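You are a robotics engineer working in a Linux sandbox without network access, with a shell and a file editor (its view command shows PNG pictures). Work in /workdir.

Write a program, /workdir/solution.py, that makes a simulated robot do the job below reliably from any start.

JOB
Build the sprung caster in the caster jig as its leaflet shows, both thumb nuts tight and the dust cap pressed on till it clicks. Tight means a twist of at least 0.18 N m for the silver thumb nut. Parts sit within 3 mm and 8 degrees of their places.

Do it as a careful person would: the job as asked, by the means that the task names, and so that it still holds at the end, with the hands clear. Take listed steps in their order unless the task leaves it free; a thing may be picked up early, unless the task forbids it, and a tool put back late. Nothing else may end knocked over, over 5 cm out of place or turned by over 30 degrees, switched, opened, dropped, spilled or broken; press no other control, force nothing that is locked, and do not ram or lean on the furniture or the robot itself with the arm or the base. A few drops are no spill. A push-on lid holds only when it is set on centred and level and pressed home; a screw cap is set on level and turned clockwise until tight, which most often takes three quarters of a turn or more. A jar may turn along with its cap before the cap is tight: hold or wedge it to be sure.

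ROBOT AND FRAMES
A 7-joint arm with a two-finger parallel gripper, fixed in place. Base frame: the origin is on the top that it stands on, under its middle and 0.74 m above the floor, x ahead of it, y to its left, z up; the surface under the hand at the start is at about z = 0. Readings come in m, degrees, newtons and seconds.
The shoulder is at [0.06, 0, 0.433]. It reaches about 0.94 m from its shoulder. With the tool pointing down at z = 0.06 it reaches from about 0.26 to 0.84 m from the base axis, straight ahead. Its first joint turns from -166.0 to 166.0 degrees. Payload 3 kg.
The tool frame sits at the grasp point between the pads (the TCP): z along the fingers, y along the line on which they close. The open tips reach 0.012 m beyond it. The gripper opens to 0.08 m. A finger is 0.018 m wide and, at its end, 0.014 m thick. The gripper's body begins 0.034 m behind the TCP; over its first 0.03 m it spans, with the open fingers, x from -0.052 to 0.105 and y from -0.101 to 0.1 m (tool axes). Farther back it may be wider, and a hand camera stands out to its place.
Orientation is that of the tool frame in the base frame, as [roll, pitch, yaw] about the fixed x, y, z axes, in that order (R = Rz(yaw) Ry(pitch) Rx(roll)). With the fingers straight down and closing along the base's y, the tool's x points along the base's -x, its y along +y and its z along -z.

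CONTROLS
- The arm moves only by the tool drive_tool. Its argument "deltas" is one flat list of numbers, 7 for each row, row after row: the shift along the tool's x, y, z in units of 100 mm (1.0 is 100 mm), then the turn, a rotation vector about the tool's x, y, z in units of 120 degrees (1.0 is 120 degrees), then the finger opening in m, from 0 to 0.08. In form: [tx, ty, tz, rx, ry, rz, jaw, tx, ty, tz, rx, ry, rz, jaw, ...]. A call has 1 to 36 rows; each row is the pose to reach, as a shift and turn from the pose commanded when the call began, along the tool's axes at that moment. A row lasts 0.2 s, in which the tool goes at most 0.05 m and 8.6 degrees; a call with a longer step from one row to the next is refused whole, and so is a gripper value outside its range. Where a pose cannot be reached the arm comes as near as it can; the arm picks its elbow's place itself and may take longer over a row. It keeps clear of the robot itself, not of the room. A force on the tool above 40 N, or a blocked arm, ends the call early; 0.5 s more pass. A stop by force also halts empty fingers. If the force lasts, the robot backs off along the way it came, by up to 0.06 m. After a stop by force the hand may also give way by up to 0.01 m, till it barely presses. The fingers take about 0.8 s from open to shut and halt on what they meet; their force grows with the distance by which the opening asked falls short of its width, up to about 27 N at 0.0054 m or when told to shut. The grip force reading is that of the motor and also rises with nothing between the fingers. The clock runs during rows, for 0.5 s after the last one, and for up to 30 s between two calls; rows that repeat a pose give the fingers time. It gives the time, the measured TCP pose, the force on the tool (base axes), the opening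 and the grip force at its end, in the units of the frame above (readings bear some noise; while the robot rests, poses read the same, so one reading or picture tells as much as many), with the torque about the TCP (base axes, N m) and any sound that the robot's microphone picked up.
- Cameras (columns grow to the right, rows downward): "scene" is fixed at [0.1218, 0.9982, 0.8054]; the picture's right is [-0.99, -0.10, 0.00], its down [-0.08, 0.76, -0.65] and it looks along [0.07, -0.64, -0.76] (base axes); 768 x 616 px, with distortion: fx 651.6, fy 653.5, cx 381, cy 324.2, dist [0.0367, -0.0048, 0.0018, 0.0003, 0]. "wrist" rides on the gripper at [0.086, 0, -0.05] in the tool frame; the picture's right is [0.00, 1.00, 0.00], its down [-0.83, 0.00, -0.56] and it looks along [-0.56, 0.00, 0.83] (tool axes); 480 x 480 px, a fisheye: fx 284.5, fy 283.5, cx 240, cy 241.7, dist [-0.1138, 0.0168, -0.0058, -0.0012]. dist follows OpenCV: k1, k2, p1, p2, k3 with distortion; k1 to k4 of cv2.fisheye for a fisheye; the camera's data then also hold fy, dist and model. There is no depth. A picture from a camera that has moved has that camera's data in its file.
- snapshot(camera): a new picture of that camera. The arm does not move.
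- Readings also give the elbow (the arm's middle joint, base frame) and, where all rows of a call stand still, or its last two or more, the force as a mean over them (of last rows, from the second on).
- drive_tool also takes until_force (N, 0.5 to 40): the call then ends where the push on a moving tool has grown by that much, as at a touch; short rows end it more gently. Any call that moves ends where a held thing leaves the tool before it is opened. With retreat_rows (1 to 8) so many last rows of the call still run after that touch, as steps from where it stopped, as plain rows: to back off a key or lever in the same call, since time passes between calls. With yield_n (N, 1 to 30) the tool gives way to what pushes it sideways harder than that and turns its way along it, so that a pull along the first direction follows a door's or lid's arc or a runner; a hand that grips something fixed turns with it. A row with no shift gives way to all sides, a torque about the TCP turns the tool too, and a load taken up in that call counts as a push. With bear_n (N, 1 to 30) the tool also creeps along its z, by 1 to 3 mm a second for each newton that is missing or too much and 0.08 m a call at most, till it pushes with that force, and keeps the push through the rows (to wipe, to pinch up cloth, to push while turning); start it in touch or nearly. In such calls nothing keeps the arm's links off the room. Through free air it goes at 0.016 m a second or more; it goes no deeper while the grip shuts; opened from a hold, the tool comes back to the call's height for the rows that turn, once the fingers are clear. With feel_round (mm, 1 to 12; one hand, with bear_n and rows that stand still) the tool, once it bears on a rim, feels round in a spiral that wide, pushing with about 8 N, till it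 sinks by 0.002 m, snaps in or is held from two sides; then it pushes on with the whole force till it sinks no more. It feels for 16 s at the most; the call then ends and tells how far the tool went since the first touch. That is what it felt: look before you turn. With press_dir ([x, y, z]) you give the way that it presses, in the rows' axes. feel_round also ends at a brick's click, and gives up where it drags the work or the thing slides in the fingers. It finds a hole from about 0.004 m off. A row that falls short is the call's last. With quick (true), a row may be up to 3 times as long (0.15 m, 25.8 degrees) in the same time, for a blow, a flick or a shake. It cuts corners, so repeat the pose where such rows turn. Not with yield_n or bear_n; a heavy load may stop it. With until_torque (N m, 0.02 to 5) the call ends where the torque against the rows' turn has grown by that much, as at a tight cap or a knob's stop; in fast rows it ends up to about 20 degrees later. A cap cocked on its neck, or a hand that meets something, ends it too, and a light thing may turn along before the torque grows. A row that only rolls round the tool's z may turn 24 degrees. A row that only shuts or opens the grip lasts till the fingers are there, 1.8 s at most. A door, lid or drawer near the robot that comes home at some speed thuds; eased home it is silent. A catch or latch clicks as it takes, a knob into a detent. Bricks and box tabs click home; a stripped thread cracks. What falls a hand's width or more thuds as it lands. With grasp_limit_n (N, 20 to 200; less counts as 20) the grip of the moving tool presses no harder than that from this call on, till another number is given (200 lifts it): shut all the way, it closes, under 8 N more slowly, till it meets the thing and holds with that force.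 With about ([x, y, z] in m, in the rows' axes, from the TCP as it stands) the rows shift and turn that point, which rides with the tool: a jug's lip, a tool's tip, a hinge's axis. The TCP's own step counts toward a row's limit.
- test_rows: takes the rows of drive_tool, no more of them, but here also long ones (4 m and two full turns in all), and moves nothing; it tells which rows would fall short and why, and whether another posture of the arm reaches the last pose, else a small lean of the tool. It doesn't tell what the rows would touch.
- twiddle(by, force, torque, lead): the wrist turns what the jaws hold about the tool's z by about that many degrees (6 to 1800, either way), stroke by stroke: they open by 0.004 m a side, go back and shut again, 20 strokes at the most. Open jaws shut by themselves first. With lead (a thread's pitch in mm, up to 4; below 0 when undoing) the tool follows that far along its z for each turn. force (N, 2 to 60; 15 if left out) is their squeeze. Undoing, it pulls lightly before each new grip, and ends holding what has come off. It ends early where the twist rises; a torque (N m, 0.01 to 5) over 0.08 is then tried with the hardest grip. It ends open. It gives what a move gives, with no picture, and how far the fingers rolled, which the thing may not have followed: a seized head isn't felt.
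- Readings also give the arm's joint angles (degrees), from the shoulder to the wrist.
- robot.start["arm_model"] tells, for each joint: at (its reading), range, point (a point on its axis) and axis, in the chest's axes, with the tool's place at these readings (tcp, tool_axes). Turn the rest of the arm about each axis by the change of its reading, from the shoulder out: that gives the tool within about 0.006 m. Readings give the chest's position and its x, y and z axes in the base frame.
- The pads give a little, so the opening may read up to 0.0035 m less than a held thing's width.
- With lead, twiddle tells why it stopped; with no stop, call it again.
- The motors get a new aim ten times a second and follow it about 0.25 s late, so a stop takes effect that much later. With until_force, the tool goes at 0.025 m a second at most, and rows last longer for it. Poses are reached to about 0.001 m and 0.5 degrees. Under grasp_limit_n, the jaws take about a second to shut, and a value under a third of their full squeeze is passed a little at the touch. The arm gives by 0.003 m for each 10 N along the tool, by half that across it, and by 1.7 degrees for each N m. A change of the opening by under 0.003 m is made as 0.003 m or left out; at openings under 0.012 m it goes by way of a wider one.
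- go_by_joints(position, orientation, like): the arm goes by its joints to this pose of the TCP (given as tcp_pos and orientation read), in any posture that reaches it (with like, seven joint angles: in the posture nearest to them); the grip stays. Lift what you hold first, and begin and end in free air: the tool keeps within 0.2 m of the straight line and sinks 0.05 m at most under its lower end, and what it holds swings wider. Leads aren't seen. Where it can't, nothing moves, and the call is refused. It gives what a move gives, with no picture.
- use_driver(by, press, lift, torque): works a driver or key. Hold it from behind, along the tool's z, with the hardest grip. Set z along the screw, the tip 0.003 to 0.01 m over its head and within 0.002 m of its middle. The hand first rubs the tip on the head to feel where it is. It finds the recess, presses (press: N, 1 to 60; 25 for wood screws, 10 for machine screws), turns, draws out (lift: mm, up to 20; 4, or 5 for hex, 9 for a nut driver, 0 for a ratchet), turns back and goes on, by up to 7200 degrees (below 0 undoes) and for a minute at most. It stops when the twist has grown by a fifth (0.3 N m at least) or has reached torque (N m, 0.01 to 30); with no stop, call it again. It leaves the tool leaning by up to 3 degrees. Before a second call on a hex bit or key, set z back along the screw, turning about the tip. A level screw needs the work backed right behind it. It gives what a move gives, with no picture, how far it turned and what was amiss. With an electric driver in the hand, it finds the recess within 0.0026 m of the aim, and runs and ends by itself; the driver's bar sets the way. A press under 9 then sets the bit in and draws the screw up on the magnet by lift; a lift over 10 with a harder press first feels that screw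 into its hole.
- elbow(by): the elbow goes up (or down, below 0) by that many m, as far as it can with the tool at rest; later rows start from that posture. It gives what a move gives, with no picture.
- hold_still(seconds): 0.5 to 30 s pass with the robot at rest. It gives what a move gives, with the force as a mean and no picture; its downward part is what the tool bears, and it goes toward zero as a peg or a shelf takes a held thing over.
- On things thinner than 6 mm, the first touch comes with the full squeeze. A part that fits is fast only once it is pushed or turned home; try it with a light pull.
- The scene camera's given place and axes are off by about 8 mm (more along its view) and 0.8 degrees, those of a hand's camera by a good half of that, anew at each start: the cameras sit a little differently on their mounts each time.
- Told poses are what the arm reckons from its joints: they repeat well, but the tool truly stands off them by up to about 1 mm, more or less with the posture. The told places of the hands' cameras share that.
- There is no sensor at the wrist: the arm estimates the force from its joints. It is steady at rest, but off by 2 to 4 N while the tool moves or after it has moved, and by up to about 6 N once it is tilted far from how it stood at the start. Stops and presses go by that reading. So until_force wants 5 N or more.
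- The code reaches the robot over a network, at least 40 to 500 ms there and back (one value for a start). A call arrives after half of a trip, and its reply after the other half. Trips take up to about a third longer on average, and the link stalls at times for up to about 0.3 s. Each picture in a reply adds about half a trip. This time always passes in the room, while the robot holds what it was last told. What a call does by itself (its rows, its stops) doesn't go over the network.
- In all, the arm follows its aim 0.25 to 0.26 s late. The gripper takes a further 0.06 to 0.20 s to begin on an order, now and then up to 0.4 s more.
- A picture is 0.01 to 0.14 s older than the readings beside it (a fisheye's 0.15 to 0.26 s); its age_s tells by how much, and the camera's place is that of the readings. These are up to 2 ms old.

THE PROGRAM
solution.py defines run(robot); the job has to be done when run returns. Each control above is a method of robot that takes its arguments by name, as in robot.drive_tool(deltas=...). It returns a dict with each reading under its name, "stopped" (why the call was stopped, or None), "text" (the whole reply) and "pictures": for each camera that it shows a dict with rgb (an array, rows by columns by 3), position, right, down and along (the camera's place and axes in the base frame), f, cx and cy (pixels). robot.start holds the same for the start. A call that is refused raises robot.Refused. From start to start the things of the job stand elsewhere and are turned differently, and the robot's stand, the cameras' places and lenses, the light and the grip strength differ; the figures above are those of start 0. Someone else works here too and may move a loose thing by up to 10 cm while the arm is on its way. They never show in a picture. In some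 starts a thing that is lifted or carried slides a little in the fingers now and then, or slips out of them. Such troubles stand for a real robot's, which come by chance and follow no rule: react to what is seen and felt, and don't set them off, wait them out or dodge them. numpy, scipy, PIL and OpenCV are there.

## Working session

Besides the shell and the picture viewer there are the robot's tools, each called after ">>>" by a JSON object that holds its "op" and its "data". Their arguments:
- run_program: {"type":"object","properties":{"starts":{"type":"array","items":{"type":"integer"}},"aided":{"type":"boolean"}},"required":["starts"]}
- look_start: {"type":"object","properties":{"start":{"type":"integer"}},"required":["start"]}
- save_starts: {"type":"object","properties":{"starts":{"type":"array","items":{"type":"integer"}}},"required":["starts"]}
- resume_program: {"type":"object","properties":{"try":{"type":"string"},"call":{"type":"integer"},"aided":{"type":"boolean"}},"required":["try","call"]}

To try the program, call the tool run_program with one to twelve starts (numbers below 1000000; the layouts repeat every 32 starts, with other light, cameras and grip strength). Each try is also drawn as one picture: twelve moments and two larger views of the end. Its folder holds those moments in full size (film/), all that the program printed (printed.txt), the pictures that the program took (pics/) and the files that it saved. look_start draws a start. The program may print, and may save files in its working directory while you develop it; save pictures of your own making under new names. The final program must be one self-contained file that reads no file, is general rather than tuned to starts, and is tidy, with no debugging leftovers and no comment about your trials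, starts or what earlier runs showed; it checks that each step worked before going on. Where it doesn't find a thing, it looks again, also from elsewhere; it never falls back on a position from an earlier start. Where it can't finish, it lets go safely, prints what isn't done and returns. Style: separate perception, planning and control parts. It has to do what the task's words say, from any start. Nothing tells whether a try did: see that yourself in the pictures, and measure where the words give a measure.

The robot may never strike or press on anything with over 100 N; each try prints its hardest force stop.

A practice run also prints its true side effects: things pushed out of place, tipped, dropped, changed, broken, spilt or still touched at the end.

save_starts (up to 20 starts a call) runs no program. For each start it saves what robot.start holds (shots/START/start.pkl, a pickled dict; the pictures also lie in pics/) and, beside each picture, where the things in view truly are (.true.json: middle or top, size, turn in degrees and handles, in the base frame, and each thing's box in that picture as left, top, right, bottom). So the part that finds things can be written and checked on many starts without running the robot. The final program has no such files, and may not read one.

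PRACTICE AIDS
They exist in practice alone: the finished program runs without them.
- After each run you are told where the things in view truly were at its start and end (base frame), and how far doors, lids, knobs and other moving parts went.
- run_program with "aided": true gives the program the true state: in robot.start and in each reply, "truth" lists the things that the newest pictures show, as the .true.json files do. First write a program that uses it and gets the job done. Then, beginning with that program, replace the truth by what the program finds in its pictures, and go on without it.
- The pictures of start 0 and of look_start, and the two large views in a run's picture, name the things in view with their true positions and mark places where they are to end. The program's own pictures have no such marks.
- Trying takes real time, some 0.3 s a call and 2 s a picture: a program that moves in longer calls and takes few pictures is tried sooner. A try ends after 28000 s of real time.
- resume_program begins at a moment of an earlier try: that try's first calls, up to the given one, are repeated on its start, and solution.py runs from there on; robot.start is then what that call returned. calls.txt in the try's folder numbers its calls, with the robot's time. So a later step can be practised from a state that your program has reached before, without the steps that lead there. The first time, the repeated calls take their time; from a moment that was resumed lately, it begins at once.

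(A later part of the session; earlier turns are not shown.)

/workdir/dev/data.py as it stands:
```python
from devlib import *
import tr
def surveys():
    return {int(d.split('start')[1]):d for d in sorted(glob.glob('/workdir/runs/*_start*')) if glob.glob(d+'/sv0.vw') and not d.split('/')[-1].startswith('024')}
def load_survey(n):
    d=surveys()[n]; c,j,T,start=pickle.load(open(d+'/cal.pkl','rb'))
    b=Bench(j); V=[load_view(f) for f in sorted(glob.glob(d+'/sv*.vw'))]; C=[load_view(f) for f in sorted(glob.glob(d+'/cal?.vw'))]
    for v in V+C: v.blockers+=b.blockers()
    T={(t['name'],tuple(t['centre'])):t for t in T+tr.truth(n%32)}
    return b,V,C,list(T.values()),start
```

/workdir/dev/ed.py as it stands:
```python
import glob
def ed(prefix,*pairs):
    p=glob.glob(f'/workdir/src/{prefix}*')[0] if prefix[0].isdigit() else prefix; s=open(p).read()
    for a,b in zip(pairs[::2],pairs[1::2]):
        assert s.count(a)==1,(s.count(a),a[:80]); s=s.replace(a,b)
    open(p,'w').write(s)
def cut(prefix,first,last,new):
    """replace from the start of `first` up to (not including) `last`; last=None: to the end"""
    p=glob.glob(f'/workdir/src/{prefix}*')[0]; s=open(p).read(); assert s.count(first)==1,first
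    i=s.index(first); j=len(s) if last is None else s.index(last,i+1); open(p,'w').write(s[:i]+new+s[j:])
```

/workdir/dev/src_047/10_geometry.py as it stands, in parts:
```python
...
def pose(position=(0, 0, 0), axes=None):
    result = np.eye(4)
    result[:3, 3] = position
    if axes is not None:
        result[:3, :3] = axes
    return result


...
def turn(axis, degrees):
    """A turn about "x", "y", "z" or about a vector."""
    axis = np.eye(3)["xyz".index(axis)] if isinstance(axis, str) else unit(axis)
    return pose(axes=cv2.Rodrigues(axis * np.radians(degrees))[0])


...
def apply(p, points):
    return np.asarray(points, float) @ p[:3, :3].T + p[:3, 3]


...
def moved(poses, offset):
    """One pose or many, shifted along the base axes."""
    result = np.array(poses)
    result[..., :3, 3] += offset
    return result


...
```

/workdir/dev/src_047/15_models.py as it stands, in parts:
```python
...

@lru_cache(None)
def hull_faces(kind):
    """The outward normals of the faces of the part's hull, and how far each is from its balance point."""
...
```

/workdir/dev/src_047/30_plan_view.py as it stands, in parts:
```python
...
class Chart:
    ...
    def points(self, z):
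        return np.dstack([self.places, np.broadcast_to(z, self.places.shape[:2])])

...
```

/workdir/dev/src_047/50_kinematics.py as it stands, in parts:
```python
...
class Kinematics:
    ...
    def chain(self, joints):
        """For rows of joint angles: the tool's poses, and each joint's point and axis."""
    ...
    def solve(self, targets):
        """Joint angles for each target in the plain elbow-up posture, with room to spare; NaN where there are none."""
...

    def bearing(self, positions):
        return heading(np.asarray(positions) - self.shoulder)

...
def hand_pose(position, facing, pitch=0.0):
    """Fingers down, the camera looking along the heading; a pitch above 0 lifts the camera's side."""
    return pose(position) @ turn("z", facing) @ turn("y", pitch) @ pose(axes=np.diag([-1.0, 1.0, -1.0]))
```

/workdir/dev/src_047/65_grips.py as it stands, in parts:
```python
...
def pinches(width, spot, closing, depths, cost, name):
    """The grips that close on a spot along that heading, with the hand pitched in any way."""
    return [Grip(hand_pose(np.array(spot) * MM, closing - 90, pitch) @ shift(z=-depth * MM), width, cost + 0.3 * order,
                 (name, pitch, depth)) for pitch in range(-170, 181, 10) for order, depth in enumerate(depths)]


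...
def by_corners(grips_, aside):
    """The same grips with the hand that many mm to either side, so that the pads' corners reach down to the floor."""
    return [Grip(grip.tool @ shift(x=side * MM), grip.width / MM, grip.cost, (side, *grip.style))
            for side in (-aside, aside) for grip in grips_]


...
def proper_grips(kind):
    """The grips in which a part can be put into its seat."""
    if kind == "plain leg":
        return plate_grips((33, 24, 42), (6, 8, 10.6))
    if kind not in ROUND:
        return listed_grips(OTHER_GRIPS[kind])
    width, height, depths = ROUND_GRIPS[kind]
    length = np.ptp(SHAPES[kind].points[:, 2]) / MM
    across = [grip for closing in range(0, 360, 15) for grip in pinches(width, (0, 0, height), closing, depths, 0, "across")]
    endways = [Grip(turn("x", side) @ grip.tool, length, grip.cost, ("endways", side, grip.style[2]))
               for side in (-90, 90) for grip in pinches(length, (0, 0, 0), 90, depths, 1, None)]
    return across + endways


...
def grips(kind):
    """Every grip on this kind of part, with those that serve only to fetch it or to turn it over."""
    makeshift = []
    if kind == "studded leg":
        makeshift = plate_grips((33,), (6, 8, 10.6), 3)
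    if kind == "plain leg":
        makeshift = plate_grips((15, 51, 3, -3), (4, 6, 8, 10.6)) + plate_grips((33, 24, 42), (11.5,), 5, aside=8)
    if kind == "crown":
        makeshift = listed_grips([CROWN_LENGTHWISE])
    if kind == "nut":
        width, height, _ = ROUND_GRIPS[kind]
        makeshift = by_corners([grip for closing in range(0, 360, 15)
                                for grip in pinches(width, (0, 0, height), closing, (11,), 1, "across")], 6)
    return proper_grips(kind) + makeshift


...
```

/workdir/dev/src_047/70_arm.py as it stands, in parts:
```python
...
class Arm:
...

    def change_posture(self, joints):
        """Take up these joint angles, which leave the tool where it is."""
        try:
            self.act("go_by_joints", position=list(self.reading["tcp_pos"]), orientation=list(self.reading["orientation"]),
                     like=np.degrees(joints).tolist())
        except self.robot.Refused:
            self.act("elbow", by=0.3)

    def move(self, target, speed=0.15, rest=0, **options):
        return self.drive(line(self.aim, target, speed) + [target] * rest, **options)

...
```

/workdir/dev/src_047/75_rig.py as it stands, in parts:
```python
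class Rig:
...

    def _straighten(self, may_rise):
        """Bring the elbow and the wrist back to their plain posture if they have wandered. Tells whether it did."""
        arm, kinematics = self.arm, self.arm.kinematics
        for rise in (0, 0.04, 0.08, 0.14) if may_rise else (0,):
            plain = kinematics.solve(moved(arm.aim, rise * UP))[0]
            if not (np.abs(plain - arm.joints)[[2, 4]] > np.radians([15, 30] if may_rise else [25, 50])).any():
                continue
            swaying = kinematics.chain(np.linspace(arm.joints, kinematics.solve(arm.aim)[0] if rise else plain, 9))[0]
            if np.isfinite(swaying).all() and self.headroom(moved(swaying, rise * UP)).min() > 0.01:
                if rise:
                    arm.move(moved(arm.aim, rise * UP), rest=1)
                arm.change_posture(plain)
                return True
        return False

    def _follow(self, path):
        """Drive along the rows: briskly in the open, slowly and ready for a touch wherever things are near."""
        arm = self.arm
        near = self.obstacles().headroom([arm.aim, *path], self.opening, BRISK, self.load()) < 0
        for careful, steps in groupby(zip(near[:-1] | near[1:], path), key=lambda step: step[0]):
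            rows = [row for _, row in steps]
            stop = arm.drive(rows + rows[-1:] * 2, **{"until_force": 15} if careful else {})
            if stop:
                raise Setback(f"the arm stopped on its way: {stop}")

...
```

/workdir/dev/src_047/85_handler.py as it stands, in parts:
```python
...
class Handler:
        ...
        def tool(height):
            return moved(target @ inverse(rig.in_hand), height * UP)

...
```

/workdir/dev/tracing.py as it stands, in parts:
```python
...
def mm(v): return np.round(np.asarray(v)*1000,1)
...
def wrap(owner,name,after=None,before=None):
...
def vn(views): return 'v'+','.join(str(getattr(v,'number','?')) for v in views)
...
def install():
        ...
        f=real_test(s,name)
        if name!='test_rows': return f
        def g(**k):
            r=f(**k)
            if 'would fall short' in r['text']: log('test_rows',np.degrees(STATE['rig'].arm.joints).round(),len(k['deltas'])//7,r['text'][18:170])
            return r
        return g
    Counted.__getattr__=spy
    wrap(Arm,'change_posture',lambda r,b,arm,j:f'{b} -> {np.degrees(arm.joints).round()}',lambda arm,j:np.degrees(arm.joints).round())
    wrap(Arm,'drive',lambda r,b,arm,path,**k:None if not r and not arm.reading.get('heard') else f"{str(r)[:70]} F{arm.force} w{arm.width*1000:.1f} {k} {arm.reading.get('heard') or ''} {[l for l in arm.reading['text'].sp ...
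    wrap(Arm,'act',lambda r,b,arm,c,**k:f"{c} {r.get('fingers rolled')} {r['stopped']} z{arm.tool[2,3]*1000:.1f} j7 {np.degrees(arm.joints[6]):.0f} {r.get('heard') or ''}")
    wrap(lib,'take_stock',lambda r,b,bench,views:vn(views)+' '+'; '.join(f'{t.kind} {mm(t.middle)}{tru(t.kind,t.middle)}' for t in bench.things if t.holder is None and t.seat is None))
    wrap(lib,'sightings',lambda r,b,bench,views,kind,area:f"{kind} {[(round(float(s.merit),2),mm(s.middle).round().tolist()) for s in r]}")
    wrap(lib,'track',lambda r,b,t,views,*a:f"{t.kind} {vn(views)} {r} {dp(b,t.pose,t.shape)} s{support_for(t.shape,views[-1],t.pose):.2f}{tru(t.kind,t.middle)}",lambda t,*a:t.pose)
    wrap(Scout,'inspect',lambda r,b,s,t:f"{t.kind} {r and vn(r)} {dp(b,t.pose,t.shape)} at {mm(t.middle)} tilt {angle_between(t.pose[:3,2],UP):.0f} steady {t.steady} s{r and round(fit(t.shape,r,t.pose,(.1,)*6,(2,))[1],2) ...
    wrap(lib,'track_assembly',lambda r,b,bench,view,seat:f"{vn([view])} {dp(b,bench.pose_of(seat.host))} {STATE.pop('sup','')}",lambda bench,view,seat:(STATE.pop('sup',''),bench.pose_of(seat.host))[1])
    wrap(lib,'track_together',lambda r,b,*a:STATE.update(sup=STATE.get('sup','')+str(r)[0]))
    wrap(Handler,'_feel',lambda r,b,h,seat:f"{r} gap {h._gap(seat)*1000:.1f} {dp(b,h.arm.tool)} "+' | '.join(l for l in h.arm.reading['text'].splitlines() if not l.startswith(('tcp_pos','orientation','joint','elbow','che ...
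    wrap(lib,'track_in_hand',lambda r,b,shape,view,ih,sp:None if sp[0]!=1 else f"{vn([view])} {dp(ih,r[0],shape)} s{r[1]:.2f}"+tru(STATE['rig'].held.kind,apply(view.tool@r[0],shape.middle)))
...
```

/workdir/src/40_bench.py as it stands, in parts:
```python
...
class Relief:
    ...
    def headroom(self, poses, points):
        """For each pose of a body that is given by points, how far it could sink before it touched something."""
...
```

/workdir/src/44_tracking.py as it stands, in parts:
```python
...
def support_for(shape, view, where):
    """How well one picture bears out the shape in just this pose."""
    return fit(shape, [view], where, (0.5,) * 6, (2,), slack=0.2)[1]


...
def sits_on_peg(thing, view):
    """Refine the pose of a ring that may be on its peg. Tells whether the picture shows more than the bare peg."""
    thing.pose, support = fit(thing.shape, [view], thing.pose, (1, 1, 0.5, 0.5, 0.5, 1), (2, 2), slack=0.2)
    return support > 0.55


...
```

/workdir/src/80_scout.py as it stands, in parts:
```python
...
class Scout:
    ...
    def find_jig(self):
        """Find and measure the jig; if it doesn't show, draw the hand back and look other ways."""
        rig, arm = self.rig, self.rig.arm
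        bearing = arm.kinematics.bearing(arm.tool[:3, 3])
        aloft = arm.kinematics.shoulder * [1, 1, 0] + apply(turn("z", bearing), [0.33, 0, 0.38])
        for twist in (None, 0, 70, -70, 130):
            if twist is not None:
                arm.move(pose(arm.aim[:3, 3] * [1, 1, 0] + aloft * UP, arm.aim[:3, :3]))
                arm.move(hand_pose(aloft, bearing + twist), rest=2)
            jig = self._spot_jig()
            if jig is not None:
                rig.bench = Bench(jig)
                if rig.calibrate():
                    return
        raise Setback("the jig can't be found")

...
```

```bash
cd /workdir/dev; cat t_plan.py t_why.py vw.py; cat ../src/67_hauls.py
```

```text
from data import *
BS=pickle.load(open('/workdir/dev/benches.pkl','rb'))
def bench_for(s):
    start=pickle.load(open(f'/workdir/shots/{s}/start.pkl','rb')); J,things=BS[s]; b=Bench(J)
    for k,P in things:
        if not any(t.kind==k and distance(t.pose[:3,3],P[:3,3])<.01 for t in b.things): b.things.append(Thing(k,P))
    if not b.loose('leaflet'): b.things.append(Thing('leaflet',J@shift(.05,.40)))
    return b,Kinematics(start)
def sty(g): return g.style if g.style=='rough' else str(g.style[-2:]).replace(' ','')+(f'w{g.width*1000:.0f}' if isinstance(g.style[0],tuple) else str(g.style[0]))
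def do_haul(b,H,h):
    b.hauled_from.setdefault(H.board.kind,H.board.pose); M=h.motions[-1]; g,a=H.strayed(M)
    for t in H.cargo: t.pose=M@t.pose
    return f"haul(w{h.grip.width*1000:.0f} {(h.shifts[-1,:2]*1000).round()} n{len(h.shifts)-1} off{g*1000:.0f}/{a:.0f})"
def do_park(b,th,p):
    T=p.goals[0][0]; th.pose=T@turn_onto(settled(th.kind,T[2,:3]),T[2,:3]); th.pose=set_on_floor(b,th.shape,pose(axes=th.pose[:3,:3]),th.middle)
    if p.grip.style=='rough':
        W=p.where@p.grip.tool; R=RoughGrips(None,None,Thing(th.kind,p.where),0); pu,sk=R._purchase(W[None])
        return f'rough(lean{angle_between(W[:3,2],-UP):.0f} purchase{pu[0]*1000:.1f} skew{sk[0]:.0f})'
    return f'park({sty(p.grip)},t{angle_between(T[:3,2],UP):.0f})'
if __name__=='__main__':
  for s in [int(a) for a in sys.argv[1:]] or range(32):
    b,kin=bench_for(s); out=[]; t0=time.time()
    for seat in SEATS[1:]:
        for th in b.loose(seat.kind):
            if distance(th.middle,b.jig[:3,3])<.2 and not GripPlanner(kin,b.foreseen(seat),th,seat).picks:
                p=next(GripPlanner(kin,b,th,seat).by_parking(),None)
                if p: out.append(f'early {th.kind} '+do_park(b,th,p))
    for seat in SEATS:
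        th=b.loose(seat.kind)[0]; note=''
        for k in range(5):
            P=GripPlanner(kin,b,th,seat); d=next(P.direct(),None)
            if d:
                g=d.grip; c=next(c for c,w,gg in P.picks if gg is g and w is d.where)
                if note or c>3.2 or angle_between((d.where@g.tool)[:3,2],-UP)>25: out.append(f'{seat.name}:{note}{sty(g)} c{c:.1f}')
                break
            p=next(P.by_parking(),None)
            if p is None:
                t1=time.time(); H=[HaulPlanner(kin,b,B) for B in b.boards() if th in b.riders(B)]; hs=H and H[0].uncovering(th)
                if hs: note+=do_haul(b,H[0],hs[0])+f'{time.time()-t1:.0f}s '; continue
                p=next(P.by_rough_grip(),None); note+=f'{time.time()-t1:.0f}s'
            if p is None: out.append(f'{seat.name}:{note}**NONE{len(P.picks)}** at {th.middle.round(3)}'); break
            note+=do_park(b,th,p)
        else: out.append(f'{seat.name}:{note}**LOOP**')
        th.pose=b.home(seat)[0]; th.seat=seat
    for B in b.boards():
        H=HaulPlanner(kin,b,B)
        if H.strayed(np.eye(4))[0]>.035: t1=time.time(); hs=H.returning(); out.append('back '+(do_haul(b,H,hs[0]) if hs else '**NONE**')+f'{time.time()-t1:.0f}s')
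    print(s,'; '.join(out),f'{time.time()-t0:.0f}s',flush=True)
from t_plan import *
def upto(b,name):
    for seat in SEATS:
        if seat.name==name: return b.loose(seat.kind)[0],seat
        th=b.loose(seat.kind)[0]; th.pose=b.home(seat)[0]; th.seat=seat
def name(shape): return next((k for k,v in SHAPES.items() if v is shape),{id(FIXTURE_SHAPE):'fixture',id(WALL_SHAPE):'wall',id(STAND_SHAPE):'stand'}.get(id(shape)))
def culprit(b,tool,opening):
    R=Relief(b.jig,b.solids(),*TIGHT); q=hand_points(round(opening,3)); P=apply(tool,q); k=(P[:,2]-R.under(P)).argmin(); best=(0,'floor')
    for s in b.solids():
        h=Relief(b.jig,[s],*TIGHT).under(P[k])
        if h>best[0]+1e-4 and h>.0016: best=(h,name(s[0]))
    return best[1],(q[k]*1000).round().astype(int).tolist(),(P[k]*1000).round().astype(int).tolist()
if __name__=='__main__':
  for a in sys.argv[1:]:
    s,nm=a.split(':'); b,kin=bench_for(int(s)); th,seat=upto(b,next(x.name for x in SEATS if x.name.startswith(nm)))
    O=Obstacles(b); opts=[(w,g) for w in alike_poses(th.kind,th.pose) for g in grips(th.kind)]
    T=np.array([w@g.tool for w,g in opts]); ok=np.isfinite(awkwardness(kin,T)); opts=[o for o,k in zip(opts,ok) if k]; T=T[ok]
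    room=O.headroom(T,[g.wide for _,g in opts],TIGHT); ik=np.isfinite(kin.solve(T)[:,0]); ik2=np.isfinite(kin.solve(moved(T,way_in(T)*HOVER))[:,0]); st=np.isfinite(O.strain(kin,T))
    print(f'{a}: at {th.middle.round(3)} jig{apply(inverse(b.jig),th.middle)[:2].round(3)} r{distance(th.middle[:2],kin.shoulder[:2]):.3f} n{len(T)} free{(room>-1e-4).sum()} ik{ik.sum()} both{(ik&(room>-1e-4)).sum()} +hover{(ik&ik2&(room>-1e-4)).sum()} +arm{(st&(room>-1e-4)).sum()}')
    seen=set()
    for k in sorted(np.flatnonzero(ik&ik2),key=lambda k:-room[k]):
        c=culprit(b,T[k],opts[k][1].wide)
        if c[0] in seen: continue
        seen.add(c[0]); print(f'    {sty(opts[k][1])} twist{kin.twist(T[k]):.0f} room{room[k]*1000:.1f} {c}')
        if len(seen)>1 or room[k]<-.01: break
"""dev: load traced views.  python vw.py RUN n n n ... -> dev/v.png crops with model overlay"""
from devlib import *
def rundir(r): return glob.glob(f'/workdir/runs/{r}')[0] if '_' in r else r
def tv(run,n):
    d=rundir(run); m=pickle.load(open(f'{d}/v{n:03d}.pkl','rb'))
    num=lambda f:int(''.join(c for c in f.split('/')[-1] if c.isdigit()))
    back=sorted(map(num,glob.glob(d+'/v*.pkl')))[::-1].index(n); f=sorted(glob.glob(d+'/pics/*_wrist.json'),key=num)[::-1][back]
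    p=json.load(open(f)); p['rgb']=cv2.imread(f[:-4]+'png')[:,:,::-1].copy()
    v=hand_view(p,m['tool'],m['width'],m['corr']); v.meta=m; v.number=n
    if m['jig'] is not None:
        b=Bench(m['jig']); b.colour=m['colour']
        for k,P,seat,held in m['things']:
            t=Thing(k,P); t.seat=next((s for s in SEATS if s.name==seat),None); b.things.append(t)
            if held: v.held=t
        v.bench=b; v.blockers+=b.blockers()
    return v
def crop(v,point,size=120,sc=3,items=(),gamma=.7):
    if items: return draw(v,items,size,sc,centre=v.project(point),gamma=gamma)
    o=v.project(point)-size/2; M=np.array([[sc,0,-o[0]*sc],[0,sc,-o[1]*sc]],float)
    im=cv2.warpAffine(np.ascontiguousarray(v.rgb[:,:,::-1]),M,(int(size*sc),int(size*sc)),flags=cv2.INTER_CUBIC)
    return (255*(im/255.)**gamma).astype(np.uint8)
def save(ims,n): cv2.imwrite('/workdir/dev/v.png',mont(ims,n))
if __name__=='__main__':
    size=int(sys.argv[1]); ims=[]
    for a in sys.argv[2:]:
        if '_' in a: run=a; continue
        v=tv(run,int(a)); p=v.meta['point']
        if p is None: p=apply(v.tool,[0,0,.012])
        ims.append(crop(v,p,size,360/size)); cv2.putText(ims[-1],a,(4,14),0,.5,(0,255,255),1)
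    save(ims,min(len(ims),4))


# =============================================================================
# Planning: pulling a kitting board to where a part on it can be reached, and back
# =============================================================================

class Haul:
    """The grip on a board's peg or rail, and the board's motions (in the base frame) that follow from the hand's shifts."""

    def __init__(self, grip, shifts, motions):
        self.grip, self.shifts, self.motions = grip, shifts, motions


class HaulPlanner:
    """A rail holds the board's heading. About a peg it swivels, and swings after the hand like a trailer."""

    STEP, MOST_STEPS, MOST_TURN, FRICTION_RADIUS = 0.015, 14, 50, 0.119

    def __init__(self, kinematics, bench, board):
        self.kinematics, self.bench, self.board = kinematics, bench, board
        self.cargo = [board] + bench.riders(board)
        self.others = Obstacles(bench, self.cargo)
        self.origin = bench.hauled_from.get(board.kind, board.pose)
        points = [apply(t.pose, t.shape.points) for t in self.cargo[1:]]
        edge = np.column_stack([divided(board.shape.bodies[0][1][:96:24, :2], [60]), np.zeros(240)])
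        self.outline = np.vstack([apply(board.pose, edge)] + [p[::5] for p in points])
        self.ground = Relief(bench.jig, self.others.solids, 0.004, 0, self.outline[:, 2].max() + 0.003)

    def _handles(self):
        """For each peg and rail that the hand can take: its place, the best grips and their costs, and how it steers the board."""
        pegs = [((*peg, 12), 12, range(0, 360, 15), True) for peg in PEGS[self.board.kind]]
        rails = [((x, y, 12), 8, (0, 180), False) for x in RAILS[self.board.kind] for y in (-95, -55)]
        for spot, width, closings, swivels in pegs + rails:
            options = [Grip(moved(hand_pose(np.array(spot) * MM, closing - 90, pitch) @ shift(z=-FINGER_TIP),
                                  UP * 0.0093 * abs(np.sin(np.radians(pitch)))), width, 0, "handle")
                       for closing in closings for pitch in (0, -15, 15, -25, 25)]
            tools = self.board.pose @ np.array([grip.tool for grip in options])
            costs = rate_approach(self.kinematics, Obstacles(self.bench), tools, options[0].wide, 0.0)
            best = cheapest(costs)[:12]
            lever = np.hypot(*spot[:2]) * MM
            if len(best):
                steering = 1 / (lever + self.FRICTION_RADIUS ** 2 / lever) if swivels else 0.0
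                yield apply(self.board.pose, np.array(spot) * MM), [options[k] for k in best], costs[best], steering

    @staticmethod
    def _motions(handle, states):
        """A state is the handle's shift in x and y and the board's turn about it (radians)."""
        motions = np.tile(np.eye(4), (len(states), 1, 1))
        motions[:, :3, :3] = Rotation.from_rotvec(np.outer(states[:, 2], UP)).as_matrix()
        return moved(motions, handle + states * [1, 1, 0] - motions[:, :3, :3] @ handle)

    def _towed(self, handle, steering, states, steps):
        """The states after the handle has made these short steps."""
        lever = unit(self._motions(handle, states)[:, :2, :2] @ (handle - self.board.pose[:3, 3])[:2])
        return states + np.column_stack([steps, steering * (lever[:, 0] * steps[:, 1] - lever[:, 1] * steps[:, 0])])

    def _hits(self, motions):
        points = self.outline @ motions[:, :3, :3].transpose(0, 2, 1) + motions[:, None, :3, 3]
        return (self.ground.under(points) > 0).sum(1)

    def strayed(self, motions):
        """How far the board would be from where it first lay, and by how many degrees it would be turned."""
        poses = inverse(self.origin) @ motions @ self.board.pose
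        return np.linalg.norm(poses[..., :3, 3], axis=-1), np.abs(heading(poses[..., :3, 0]))

    @property
    def is_astray(self):
        gap, angle = self.strayed(np.eye(4))
        return gap > 0.03 or angle > 15

    def _ways(self, handle, tools, opening, steering):
        """Ever longer clear ways as rows of states, and for each of them which of the tool poses can follow it."""
        ways, usable, seen = np.zeros((1, 1, 3)), np.ones((1, len(tools)), bool), set()
        hits, steps = self._hits(np.eye(4)[None]), circle(self.STEP, count=16)
        for _ in range(self.MOST_STEPS):
            parent = np.repeat(np.arange(len(ways)), len(steps))
            states = self._towed(handle, steering, ways[parent, -1], np.tile(steps, (len(ways), 1)))
            motions = self._motions(handle, states)
            new_hits = self._hits(motions)
            cells = [tuple(cell) for cell in np.round(states / [0.008, 0.008, 0.05])]
            free = np.flatnonzero((new_hits <= hits[parent]) & (self.strayed(motions)[1] < self.MOST_TURN))
            fresh = np.array(list({cells[k]: k for k in free if cells[k] not in seen}.values()), int)
            seen.update(cells[k] for k in fresh)
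            hands = moved(np.broadcast_to(tools, (len(fresh), *tools.shape)), states[fresh, None] * [1, 1, 0])
            usable = usable[parent[fresh]] & (self.others.headroom(hands, opening, FAIR) > 0).reshape(-1, len(tools))
            fresh, usable = fresh[usable.any(1)], usable[usable.any(1)]
            if len(fresh) == 0:
                return
            ways, hits = np.concatenate([ways[parent[fresh]], states[fresh, None]], 1), new_hits[fresh]
            yield ways, usable

    def _hauls(self, rate):
        """Hauls, the best first; rate gives a cost for each state that a handle can be brought to."""
        options = []
        for handle, grips_, grip_costs, steering in self._handles():
            tools = self.board.pose @ np.array([grip.tool for grip in grips_])
            for ways, usable in self._ways(handle, tools, grips_[0].wide, steering):
                effort = 0.3 * ways.shape[1]
                if options and effort + grip_costs[0] / 2 > min(option[0] for option in options):
                    break
                costs = rate(handle, steering, ways[:, -1])[:, None] + np.where(usable, grip_costs / 2 + effort, np.inf)
                rows, columns = np.unravel_index(cheapest(costs.ravel())[:60], costs.shape)
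                strain = self.others.strain(self.kinematics, moved(tools[columns], ways[rows, -1] * [1, 1, 0]))
                options += [(costs[r, c] + more / 2, Haul(grips_[c], ways[r] * [1, 1, 0], self._motions(handle, ways[r])))
                            for r, c, more in zip(rows, columns, strain) if np.isfinite(more)]
        return [haul for _, haul in sorted(options, key=lambda option: option[0])]

    def uncovering(self, thing):
        """Hauls after which the hand can take this part off the board."""
        options = [(where @ grip.tool, grip) for where in alike_poses(thing.kind, thing.pose) for grip in grips(thing.kind)]
        tools, wide = np.array([tool for tool, _ in options]), np.array([grip.wide for _, grip in options])
        free = np.flatnonzero(angle_between(tools[:, :3, 2], -UP) < 42)
        free = free[Obstacles(self.bench, only=self.cargo).headroom(tools[free], wide[free], TIGHT) > -1e-4]
        free = free[np.argsort([options[k][1].cost for k in free], kind="stable")]
        free = free[np.unique(np.round(tools[free, :3, :3].reshape(-1, 9) * 2.5), axis=0, return_index=True)[1]]

        def rate(handle, _, states):
            motions = self._motions(handle, states)
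            costs = rate_approach(self.kinematics, self.others, (motions[:, None] @ tools[free]).reshape(-1, 4, 4),
                                  np.tile(wide[free], len(motions)), 0.0)
            return costs.reshape(len(motions), -1).min(1, initial=np.inf)

        return self._hauls(rate)

    def returning(self):
        """Hauls that bring the board nearer to where it first lay; one that a second haul could complete counts as nearly as good."""
        def disorder(motions):
            gap, angle = self.strayed(motions)
            return gap / 0.01 + angle / 8 + np.maximum(angle - 15, 0) / 2

        def rate(handle, steering, states):
            costs = disorder(self._motions(handle, states))
            rest = (apply(self.origin @ inverse(self.board.pose), handle) - handle - states)[:, :2]
            for _ in range(8):
                states = self._towed(handle, steering, states, rest / 8)
            later = disorder(self._motions(handle, states)) + 2.5 + 0.5 * np.linalg.norm(rest, axis=1) / self.STEP
            return np.where(costs < disorder(np.eye(4)) - 0.5, np.minimum(costs, later), np.inf)

        return self._hauls(rate)
```

```bash
cd /workdir/dev; cat > e.py <<'E'
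from ed import *
ed('44','return support > 0.55','return support > 0.52')
ed('65','''    if kind == "nut":
        width, height, _ = ROUND_GRIPS[kind]
        makeshift = by_corners([grip for closing in range(0, 360, 15)
                                for grip in pinches(width, (0, 0, height), closing, (11,), 1, "across")], 6)
''','''    if kind == "nut":
        makeshift = by_corners(across_grips(kind, ROUND_GRIPS[kind][1], (11,), 1, "across"), 6)
    if kind == "cap":
        makeshift = across_grips(kind, -4, (3, 6, 9), 1, "by the rim") + across_grips(kind, 3.5, (9,), 1, "shallow")
''','''@lru_cache(None)
def proper_grips(kind):''','''def across_grips(kind, height, depths, cost, name):
    """Grips across a round part at that height on its axis, from all round."""
    return [grip for closing in range(0, 360, 15) for grip in pinches(ROUND_GRIPS[kind][0], (0, 0, height), closing, depths, cost, name)]


@lru_cache(None)
def proper_grips(kind):''','''    width, height, depths = ROUND_GRIPS[kind]
    length = np.ptp(SHAPES[kind].points[:, 2]) / MM
    across = [grip for closing in range(0, 360, 15) for grip in pinches(width, (0, 0, height), closing, depths, 0, "across")]
''','''    _, height, depths = ROUND_GRIPS[kind]
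    length = np.ptp(SHAPES[kind].points[:, 2]) / MM
''','''    return across + endways''','''    return across_grips(kind, height, depths, 0, "across") + endways''')
E
python e.py; (time python t_drop.py 8 dust) 2>&1 | cut -c1-260
```

```text
    15 [0.47 0.08 0.02] park(('across',-40,6),t90>90) ('across',-90,3)
dust [-0.  0.  1.] 8 of 8
    10 [0.36 0.32 0.02] park(('bytherim',150,6),t100>90) ('across',90,3)
dust [ 0. -0. -1.] 8 of 8
    28 [0.76 0.24 0.03] ('across',-90,3)
    25 [0.51 0.05 0.04] NONE0
dust [0.99 0.13 0.  ] 7 of 8

real	0m18.079s
user	0m17.534s
sys	0m0.690s
```

```bash
cd /workdir/runs; grep -h -B3 -A0 "slipped out" 04[1-7]*/log.txt 2>/dev/null | grep -v "^--" | cut -c1-170 | grep -i "drive\|slipped" | head -60; ls -d 04[0-9]* | sed 's/_.*//' | uniq -c
```

```text
[62 t119] drive stopped in row 3: the held thing left the tool; the commanded pose is  F[-1.1 -0.6 -0.4] w49.5 {}  [] 
[62 t119] _check_hold !! the studded leg has slipped out of the fingers
[120 t207] drive stopped in row 10: the force on the tool changed by as much as was ask F[-1.1  1.8  1.3] w7.4 {'until_force': 8.0}  [] 
[120 t207] _check_hold !! the spacer has slipped out of the fingers
[120 t207] push !! the spacer has slipped out of the fingers
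[439 t936] drive stopped in row 17: the held thing left the tool; the commanded pose is F[ 0.9 -0.7  0.3] w0.0 {}  [] 
[442 t940] _check_hold !! the nut has slipped out of the fingers
[165 t286] drive stopped in row 6: the held thing left the tool; the commanded pose is  F[-0.6 -0.4  0.7] w0.0 {}  [] 
[168 t291] _check_hold !! the wheel has slipped out of the fingers
[325 t492] drive stopped in row 1: the held thing left the tool; the commanded pose is  F[-2.3  1.1  0. ] w0.0 {}  [] 
[330 t499] _check_hold !! the plain leg has slipped out of the fingers
[478 t705] drive stopped in row 9: the held thing left the tool; the commanded pose is  F[-1.4 -0.3  1.8] w0.0 {} thud [] 
[481 t709] _check_hold !! the cap has slipped out of the fingers
[112 t178] drive stopped in row 6: the held thing left the tool; the commanded pose is  F[1.4 0.3 0.9] w0.0 {}  [] 
[115 t182] _check_hold !! the spacer has slipped out of the fingers
[277 t516] drive stopped in row 5: the held thing left the tool; the commanded pose is  F[1.3 0.2 0.3] w0.0 {}  [] 
[280 t522] _check_hold !! the bumper has slipped out of the fingers
[501 t977] drive stopped in row 1: the held thing left the tool; the commanded pose is  F[1.8 1.8 2. ] w0.0 {}  [] 
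[504 t982] _check_hold !! the barrel has slipped out of the fingers
[167 t247] drive stopped in row 3: the held thing left the tool; the commanded pose is  F[ 0.2  0.  -2.4] w30.4 {}  [] 
[170 t251] _check_hold !! the wheel has slipped out of the fingers
      6 040
      6 041
      1 042
      8 043
      1 044
     12 045
     12 046
     10 047
     12 048
      1 049
```

```bash
cd /workdir/dev; (time python t_drop.py 12 plain) 2>&1 | cut -c1-220
```

```text
    15 [0.49 0.09 0.  ] park((-8,((33,3.168,3),95.5),150,11.5),t80>0) (((33,3.168,3),95.5),0,10.6)
    16 [ 0.64 -0.03  0.  ] park((8,((33,3.168,3),275.5),180,11.5),t180>180) park((((33,3.168,3),275.5),180,10.6),t180>180) park((((33,3.168,3),275.5),180,10.6),t180>180) park((((33,3.168,3),275.5),180,10.6),t180>180) par
    13 [ 0.38 -0.04  0.  ] NONE0
    19 [0.24 0.23 0.01] NONE0
    1 [ 0.23 -0.22  0.01] NONE0
    4 [0.27 0.28 0.  ] park((8,((33,3.168,3),275.5),180,11.5),t180>180) park((((33,3.168,3),275.5),180,10.6),t180>180) park((((33,3.168,3),275.5),180,10.6),t180>180) park((((33,3.168,3),275.5),180,10.6),t180>180) park(((
    23 [ 0.34 -0.03  0.01] NONE0
    2 [0.55 0.09 0.  ] park((((51,4.896,3),95.5),180,10.6),t180>180) park((((33,3.168,3),95.5),180,10.6),t180>180) park((((33,3.168,3),95.5),180,10.6),t180>180) park((((33,3.168,3),95.5),180,10.6),t180>180) park((((33,3.
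    13 [0.34 0.21 0.  ] park((((33,3.168,3),275.5),180,10.6),t180>180) park((((33,3.168,3),275.5),180,10.6),t180>180) park((((33,3.168,3),275.5),180,10.6),t180>180) park((((33,3.168,3),275.5),180,10.6),t180>180) park((((
plain [-0. -0. -1.] 4 of 12
    20 [0.4  0.08 0.03] NONE0
    3 [0.38 0.01 0.  ] NONE0
    23 [0.26 0.04 0.01] NONE0
    23 [ 0.22 -0.1   0.01] NONE0
plain [0. 0. 1.] 8 of 12
    26 [ 0.65 -0.31  0.03] NONE0
    29 [ 0.66 -0.35  0.04] NONE0
    8 [0.75 0.17 0.03] NONE0
    10 [0.3  0.01 0.04] NONE0
    29 [ 0.61 -0.35  0.04] NONE0
    6 [0.38 0.04 0.05] NONE0
    29 [ 0.61 -0.37  0.04] NONE0
    14 [0.56 0.19 0.03] NONE0
    2 [0.71 0.17 0.04] NONE0
    29 [ 0.63 -0.33  0.04] NONE0
    25 [0.36 0.16 0.03] NONE0
    6 [ 0.35 -0.05  0.03] NONE0
plain [ 0.07  1.   -0.  ] 0 of 12
    25 [0.34 0.09 0.02] NONE0
    3 [ 0.36 -0.07  0.03] NONE0
    6 [ 0.34 -0.1   0.03] NONE0
    20 [0.42 0.08 0.05] NONE0
    28 [0.65 0.24 0.02] NONE0
    17 [0.27 0.09 0.03] NONE0
    0 [0.27 0.13 0.03] NONE0
    4 [0.4  0.08 0.05] NONE0
    0 [0.32 0.19 0.03] NONE0
    10 [0.34 0.06 0.02] NONE0
    3 [ 0.56 -0.    0.02] NONE0
    28 [0.65 0.27 0.02] NONE0
plain [ 0.26 -0.96  0.  ] 0 of 12
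    0 [0.09 0.43 0.05] park((((33,3.168,3),275.5),140,6),t90>90) park((((33,3.168,3),275.5),140,6),t90>90) park((((33,3.168,3),275.5),140,6),t90>90) park((((33,3.168,3),275.5),140,6),t90>90) park((((33,3.168,3),275.5),14
    31 [ 0.61 -0.06  0.05] park((((33,3.168,3),275.5),140,6),t90>90) park((((33,3.168,3),275.5),140,6),t90>90) park((((33,3.168,3),275.5),140,6),t90>90) park((((33,3.168,3),275.5),140,6),t90>90) park((((33,3.168,3),275.5
    30 [0.03 0.45 0.05] park((((33,3.168,3),275.5),140,6),t90>90) park((((33,3.168,3),275.5),140,6),t90>90) park((((33,3.168,3),275.5),140,6),t90>90) park((((33,3.168,3),275.5),140,6),t90>90) park((((33,3.168,3),275.5),1
plain [-0.99 -0.11  0.  ] 9 of 12

real	0m19.615s
user	0m19.204s
sys	0m0.583s
```

```bash
cd /workdir/dev; grep -n "" ../runs/048_start379/log.txt | awk -F'[][]' '{split($2,a," "); if (a[1]>=470 && a[1]<=505) print}' | cut -c1-250 | head -50; cat ../runs/049_start379/printed.txt | cut -c1-250 | head -30
```

```text
206:[470 t619] _descend lag [ 0.4 -0.1 -0.2] aim [0. 0. 0.] F[-0.8  1.3  0.8] 
207:[471 t619] track bumper v465,468,471 True d[-0.1 -0.   0.4] r[-0.  -0.  -0.1] s0.83 TRUE[ 0.7  1.5 -0.3] tilt 90 
208:[473 t620] track_in_hand v473 d[ 0.2  0.7 -0. ] r[ 0.1 -0.1 -0.7] s0.78 TRUE[-0.1  0.8 -0.4] tilt 90 
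209:[473 t620] grasp bumper True style ('across', -50, 9) w21.1 twist 27 lean 40 (13s)
210:[476 t623] test_rows [ 97.  42.  -3. 118. -14.  58. -11.] 25 row 22, 23, 24 (row 22: the arm would meet the robot's body; short by 0.012 m and 11.0 degrees; another posture of the arm reaches the last pose)
211:[477 t623] test_rows [ 97.  42.  -3. 118. -14.  58. -11.] 25 row 22, 23, 24 (row 22: the arm would meet the robot's body; short by 0.012 m and 11.0 degrees; another posture of the arm reaches the last pose)
212:[478 t623] test_rows [ 97.  42.  -3. 118. -14.  58. -11.] 25 row 22, 23, 24 (row 22: the arm would meet the robot's body; short by 0.012 m and 11.0 degrees; another posture of the arm reaches the last pose)
213:[478 t623] travel NO WAY to [260.5 358.  125.3] twist -91 lean 50 
214:[481 t630] _look_at_load v481 d[ 0.7 -1.7 -0.1] r[ 0.1 -0.6 -0.1] s0.78 
215:[481 t630] track_assembly v481 d[-1.1 -0.1 -0.1] r[-0.1 -0.1  0.7] T 
216:[485 t639] push bumper True gap 8.3 short 9 twist -76 F[-0.6  1.8  0.9] (18s)
217:[489 t643] track_assembly v489 d[ 0.1  0.1 -0.2] r[-0.1 -0.1 -0.2] T 
218:[489 t643] gap_in_seat bumper v489 gap 0.3 d[-0.  -0.3  0.3] r[-0.1  0.  -0.3] s0.74 TRUE[1.2 0.5 0.7] tilt 0 
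219:[489 t643] ===== plain leg real 1097 cpu 74 peak 358MB now 190
220:[490 t643] test_rows [123.  61. -36. 116. 153. -33. -42.] 30 row 4, 5, 6, 7, 8, 9, 10, 11, 12, 13, 14, 15, 16, 17, 18, 19, 20, 21, 22, 23 (row 4: joint 5, 6 at its end (1 is at the shoulder); short by 0.043 m and 
221:[491 t643] test_rows [123.  61. -36. 116. 153. -33. -42.] 30 row 4, 5, 6, 7, 8, 9, 10, 11, 12, 13, 14, 15, 16, 17, 18, 19, 20, 21, 22, 23 (row 4: joint 5, 6 at its end (1 is at the shoulder); short by 0.043 m and 
222:[494 t646] act elbow None None z165.0 j7 -54  
223:[494 t646] change_posture [129.  59. -45. 119. 163. -32. -54.] -> [129.  59. -45. 119. 163. -32. -54.] 
224:[495 t646] test_rows [129.  59. -45. 119. 163. -32. -54.] 30 row 1, 2, 3, 4, 5, 6, 7, 8, 9, 10, 11, 12, 13, 14, 15, 16, 17, 18, 19, 20, 21, 22, 23, 24, 25, 26, 27 (row 1: joint 5, 6 at its end (1 is at the shoulde
225:[496 t646] test_rows [129.  59. -45. 119. 163. -32. -54.] 30 row 1, 2, 3, 4, 5, 6, 7, 8, 9, 10, 11, 12, 13, 14, 15, 16, 17, 18, 19, 20, 21, 22, 23, 24, 25, 26, 27 (row 1: joint 5, 6 at its end (1 is at the shoulde
226:[496 t646] travel NO WAY to [203.9 148.  117.8] twist 29 lean 15 
227:[498 t648] act elbow None None z165.0 j7 -54  
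228:[498 t648] change_posture [129.  59. -45. 119. 163. -32. -54.] -> [129.  59. -45. 119. 163. -32. -54.] 
229:[499 t648] test_rows [129.  59. -45. 119. 163. -32. -54.] 30 row 1, 2, 3, 4, 5, 6, 7, 8, 9, 10, 11, 19, 20, 21, 22, 23, 24, 25, 26, 27, 28, 29, 30 (row 1: joint 5, 6 at its end (1 is at the shoulder); short by 0.0
230:[500 t648] test_rows [129.  59. -45. 119. 163. -32. -54.] 30 row 1, 2, 3, 4, 5, 6, 7, 8, 9, 10, 18, 19, 20, 21, 22, 23, 24, 25, 26, 27, 28, 29, 30 (row 1: joint 5, 6 at its end (1 is at the shoulder); short by 0.0
231:[501 t648] test_rows [129.  59. -45. 119. 163. -32. -54.] 30 row 1, 2, 3, 4, 5, 6, 7, 8, 9, 10, 11, 12, 13, 14, 15, 16, 17, 18, 19, 20, 21, 22, 23, 24, 25, 26, 27, 28, 29, 30 (row 1: joint 5, 6 at its end (1 is at
232:[503 t649] act elbow None None z165.0 j7 -54  
233:[503 t649] change_posture [129.  59. -45. 119. 163. -32. -54.] -> [129.  59. -45. 119. 163. -32. -54.] 
234:[504 t649] test_rows [129.  59. -45. 119. 163. -32. -54.] 30 row 1, 2, 3, 4, 5, 6, 7, 8, 9, 10, 11, 19, 20, 21, 22, 23, 24, 25, 26, 27, 28, 29, 30 (row 1: joint 5, 6 at its end (1 is at the shoulder); short by 0.0
235:[505 t649] test_rows [129.  59. -45. 119. 163. -32. -54.] 30 row 1, 2, 3, 4, 5, 6, 7, 8, 9, 10, 18, 19, 20, 21, 22, 23, 24, 25, 26, 27, 28, 29, 30 (row 1: joint 5, 6 at its end (1 is at the shoulder); short by 0.0
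[272.4 362.6 164.3]
high REFUSED it found no way there; nothing moved
fell short [146.  46. -68. 153. -23.  11. 118.]
plain [148.  49. -67. 154. -10.  10. 108.]
same pose REFUSED it found no way there; nothing moved
rise fell short [287.  362.9 267.4] [164.  31. -91. 155. -38.  25. 119.]
plain [nan nan nan nan nan nan nan]
same pose REFUSED NaN is not a number from -1000 to 1000
neutral ok 9.2 None [ 57. -22.   1. 150.   1.  52.  -0.] [272.1 339.2 380.5]
[([272.0, 363.0, 164.0], 0.115), ([304.0, 394.0, 167.0], 0.132), ([317.0, 432.0, 173.0], 0.155), ([311.0, 468.0, 193.0], 0.187), ([294.0, 491.0, 230.0], 0.216), ([272.0, 491.0, 276.0], 0.259), ([256.0, 464.0, 321.0], 0.309), ([254.0, 411.0, 354.0], 0
```

```bash
cd /workdir/runs; grep -A1 "act elbow" 04*/log.txt | grep change_posture | grep -v 048_start379 | cut -c1-200 | head -20; echo; grep -c "change_posture" 04[68]*/log.txt | tr '\n' ' '
```

```text
040_start200/log.txt-[696 t1161] change_posture [-122.  -61.  135.   92.   52.   60.   -8.] -> [-140.  -50.  159.   95.   28.   50.    4.] 
040_start200/log.txt-[701 t1165] change_posture [-131.  -53.  147.   92.   37.   47.   -0.] -> [-142.  -48.  160.   93.   23.   43.    7.] 
040_start200/log.txt-[706 t1170] change_posture [-140.  -47.  157.   92.   24.   46.    7.] -> [-145.  -46.  164.   92.   17.   44.   10.] 
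040_start200/log.txt-[711 t1177] change_posture [-128.  -48.  149.  104.   38.   39.  -81.] -> [-142.  -44.  164.  105.   20.   34.  -71.] 
041_start197/log.txt-[291 t458] change_posture [-133.  -50.   57.  174.   47.   62.  -33.] -> [-133.  -50.   57.  174.   47.   62.  -33.] 
043_start245/log.txt-[47 t100] change_posture [-137.  -41.   47.  174.   36.   55.  -26.] -> [-137.  -41.   47.  174.   36.   55.  -26.] (15s)
045_start262/log.txt-[51 t103] change_posture [-137.  -66.   69.  174.   59.   76.  -42.] -> [-137.  -66.   69.  174.   59.   76.  -42.] (17s)
045_start262/log.txt-[57 t116] change_posture [-121.  -80.  113.   74.   74.   71.   76.] -> [-143.  -57.  155.   78.   27.   51.   91.] 
045_start262/log.txt-[62 t128] change_posture [-132.  -72.  139.   67.   48.   57.    9.] -> [-143.  -65.  159.   69.   25.   50.   18.] 
045_start262/log.txt-[88 t164] change_posture [-113.  -58.  129.  102.   59.   51.  -42.] -> [-140.  -43.  160.  105.   22.   36.  -23.] 
046_start297/log.txt-[371 t528] change_posture [-92.   2.   2. 174.  25.   0. -22.] -> [-92.   2.   2. 174.  25.   0. -22.] 
048_start358/log.txt-[51 t97] change_posture [-136.  -67.   68.  174.   59.   77.  -42.] -> [-136.  -67.   68.  174.   59.   77.  -42.] (14s)
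048_start358/log.txt-[57 t112] change_posture [-121.  -80.  113.   75.   73.   71.   76.] -> [-143.  -57.  155.   78.   27.   51.   91.] 
048_start358/log.txt-[62 t123] change_posture [-132.  -71.  140.   67.   47.   57.    9.] -> [-144.  -64.  160.   69.   24.   50.   18.] 
048_start358/log.txt-[88 t164] change_posture [-112.  -59.  128.  102.   60.   52.  -43.] -> [-136.  -44.  157.  105.   27.   37.  -27.] 
048_start358/log.txt-[114 t204] change_posture [-124.  -58.  132.   97.   55.   51.  -45.] -> [-145.  -46.  158.  100.   25.   39.  -30.] 
048_start358/log.txt-[486 t806] change_posture [-137.  -67.   68.  174.   59.   76.  -42.] -> [-136.  -67.   68.  174.   59.   76.  -42.] 

046_start296/log.txt:6 046_start297/log.txt:11 046_start300/log.txt:7 046_start304/log.txt:4 046_start305/log.txt:9 046_start307/log.txt:5 046_start308/log.txt:4 046_start313/log.txt:7 046_start315/log.txt:7 046_start317/log.txt:5 046_start318/log.txt:9 046_start319/log.txt:14 048_start357/log.txt:4 048_start358/log.txt:22 048_start359/log.txt:8 048_start362/log.txt:6 048_start363/log.txt:12 048_start365/log.txt:9 048_start366/log.txt:5 048_start367/log.txt:6 048_start370/log.txt:6 048_start373/log.txt:27 048_start374/log.txt:7 048_start379/log.txt:245 
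```

```bash
cd /workdir/dev; cat > e.py <<'E'
from ed import *
cut('75','    def _straighten(','    def _follow(','''    def _sway_is_clear(self, joints, rise=0.0):
        """Tell whether the hand would keep clear while the arm went straight to these joint angles, all raised so."""
        swaying = self.arm.kinematics.chain(np.linspace(self.arm.joints, joints, 13))[0]
        return np.isfinite(swaying).all() and self.headroom(moved(swaying, rise * UP)).min() > 0.01

    def _straighten(self, may_rise):
        """Bring the elbow and the wrist back to their plain posture if they have wandered. Tells whether the posture changed."""
        arm, kinematics = self.arm, self.arm.kinematics
        here, caught = kinematics.solve(arm.aim)[0], False
        for rise in (0, 0.04, 0.08, 0.14) if may_rise else (0,):
            plain = kinematics.solve(moved(arm.aim, rise * UP))[0]
            if not (np.abs(plain - arm.joints)[[2, 4]] > np.radians([15, 30] if may_rise else [25, 50])).any():
                continue
            caught = may_rise
            if self._sway_is_clear(here, rise):
                if rise:
                    arm.move(moved(arm.aim, rise * UP), rest=1)
                if not arm.go_by_joints(arm.tool, plain) and not (may_rise and self._unwind()):
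                    arm.act("elbow", by=0.3)
                return True
        return caught and self._unwind()

    def _unwind(self):
        """Free an arm that is caught in an odd posture by going to the middle of its range. Tells whether that worked."""
        arm, kinematics = self.arm, self.arm.kinematics
        aloft = kinematics.aloft(kinematics.bearing(arm.tool[:3, 3]))
        plain = kinematics.solve(aloft)[0]
        while not (self._sway_is_clear(plain) and arm.go_by_joints(aloft, plain)):
            if arm.aim[2, 3] > 0.3 or arm.move(moved(arm.aim, 0.05 * UP), rest=1):
                return False
        return True

''')
cut('70','    def change_posture(','    def move(','''    def go_by_joints(self, tool, joints):
        """Go to this pose with these joint angles. Tells whether the robot found a way."""
        orientation = Rotation.from_matrix(tool[:3, :3]).as_euler("xyz", degrees=True)
        try:
            self.act("go_by_joints", position=tool[:3, 3].tolist(), orientation=orientation.tolist(), like=np.degrees(joints).tolist())
        except self.robot.Refused:
            return False
        return True

''')
ed('50','''    def bearing(self, positions):''','''    def aloft(self, bearing, twist=0.0):
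        """A pose high in the middle of the arm's range."""
        return hand_pose(self.shoulder * [1, 1, 0] + apply(turn("z", bearing), [0.36, 0, 0.38]), bearing + twist)

    def bearing(self, positions):''')
ed('80','''        aloft = arm.kinematics.shoulder * [1, 1, 0] + apply(turn("z", bearing), [0.33, 0, 0.38])
''','','''                arm.move(pose(arm.aim[:3, 3] * [1, 1, 0] + aloft * UP, arm.aim[:3, :3]))
                arm.move(hand_pose(aloft, bearing + twist), rest=2)
''','''                aloft = arm.kinematics.aloft(bearing, twist)
                arm.move(moved(arm.aim, (aloft - arm.aim)[2, 3] * UP))
                arm.move(aloft, rest=2)
''')
ed('tracing.py',"""    wrap(Arm,'change_posture',lambda r,b,arm,j:f'{b} -> {np.degrees(arm.joints).round()}',lambda arm,j:np.degrees(arm.joints).round())""",
"""    wrap(Arm,'go_by_joints',lambda r,b,arm,t,j:f'{r} {mm(t[:3,3])} {b} -> {np.degrees(arm.joints).round()}',lambda arm,t,j:np.degrees(arm.joints).round())
    wrap(Rig,'_unwind',lambda r,*a:str(r)); wrap(Scout,'_found_on_peg',lambda r,b,s,k:f'{k} {r}'); wrap(lib,'sits_on_peg',lambda r,b,t,v:f'{vn([v])} {r} {support_for(t.shape,v,t.pose):.2f}')""",
"""lambda r,b,arm,c,**k:f"{c} {r.get""","""lambda r,b,arm,c,**k:None if c=='go_by_joints' and not r['stopped'] else f"{c} {r.get""")
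E
python e.py; cat build.py; cat res.py; sed -n 1,60p harness.py
```

```text
"""python build.py [dev|noscrew|final]: write /workdir/solution.py"""
import glob,sys
mode=sys.argv[1]
if mode=='final':
    text=open('/workdir/dev/header.txt').read()+''.join(open(f).read() for f in sorted(glob.glob('/workdir/src/*.py')))
else:
    text="import sys\nsys.path.insert(0,'/workdir/dev')\nfrom tracing import *\n"+{'drops':"no_screwing()\ndropping()\n",'noscrew':"no_screwing()\n",'probe':"probing()\nno_screwing(['pivot nut'])\n",'onenut':"no_screwing(['pivot nut'])\n"}.get(mode,"")+"run=traced_run\n"
open('/workdir/solution.py','w').write(text)
"""python res.py RUN FIRST LAST [noscrew]: solution.py that goes on from a checkpoint; prints the call to resume at"""
import sys,pickle
run,first,last=sys.argv[1],int(sys.argv[2]),int(sys.argv[3])
ck=f'/workdir/runs/{run}/ck{first:02d}.pkl'
open('/workdir/solution.py','w').write(f'''import sys
sys.path.insert(0,'/workdir/dev')
from tracing import *
def run(robot):
    job=resumed(robot,{ck!r})
    fresh={{}}; exec(open('/workdir/src/45_seats.py').read(),vars(lib).copy(),fresh)
    for s,f in zip(SEATS,fresh['SEATS']): s.__dict__.update(f.__dict__)
    {'no_screwing()' if 'noscrew' in sys.argv else ''}
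    try:
        for seat in SEATS[{first}:{last}+1]:
            job.fill(seat); job.put_boards_back()
        print('done')
    except Exception: log(traceback.format_exc()); print(traceback.format_exc()[-300:])
    job.stand_down(); log('END')
''')
import lib
print('call',pickle.load(open(ck,'rb'))[0])
from devlib import *
import os
class Counted:
    def __init__(s,robot,n=0):
        s._r=robot; s.n=n; s.start=robot.start; s.Refused=robot.Refused; s.truth={}; s.verbose=False; s._see(robot.start)
    def _see(s,r):
        if r.get('truth'): s.last_truth=r['truth']
    def __getattr__(s,name):
        if name.startswith('_') or name=='last_truth': raise AttributeError(name)
        f=getattr(s._r,name)
        def g(**k):
            s.n+=1; r=f(**k); s._see(r)
            if s.verbose and name not in('snapshot','test_rows'):
                t=r['text'].split('\n'); t=[l for l in t if not l.startswith(('tcp_pos','orientation','joint','elbow','chest','wrist_force','moment','gripper_','clock','truth'))]
                print(f"  [{s.n}] {name} F={np.round(r['wrist_force'],1)} w={r['gripper_width']*1000:.1f} {' | '.join(t)[:260]}")
            return r
        return g
def checkpoint(obj,rig,tag):
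    robot=rig.arm.robot; rig.arm.robot=None
    try: pickle.dump((robot.n,obj),open(f'ck_{tag}.pkl','wb'))
    finally: rig.arm.robot=robot
    print('checkpoint',tag,'call',robot.n)
def p6(P): return f"{np.round(P[:3,3]*1000,2)} {np.round(rotation_vector(P),2)}"
```

```bash
cd /workdir/dev; python res.py 048_start379 9 9 noscrew
```

```text
call 489
```

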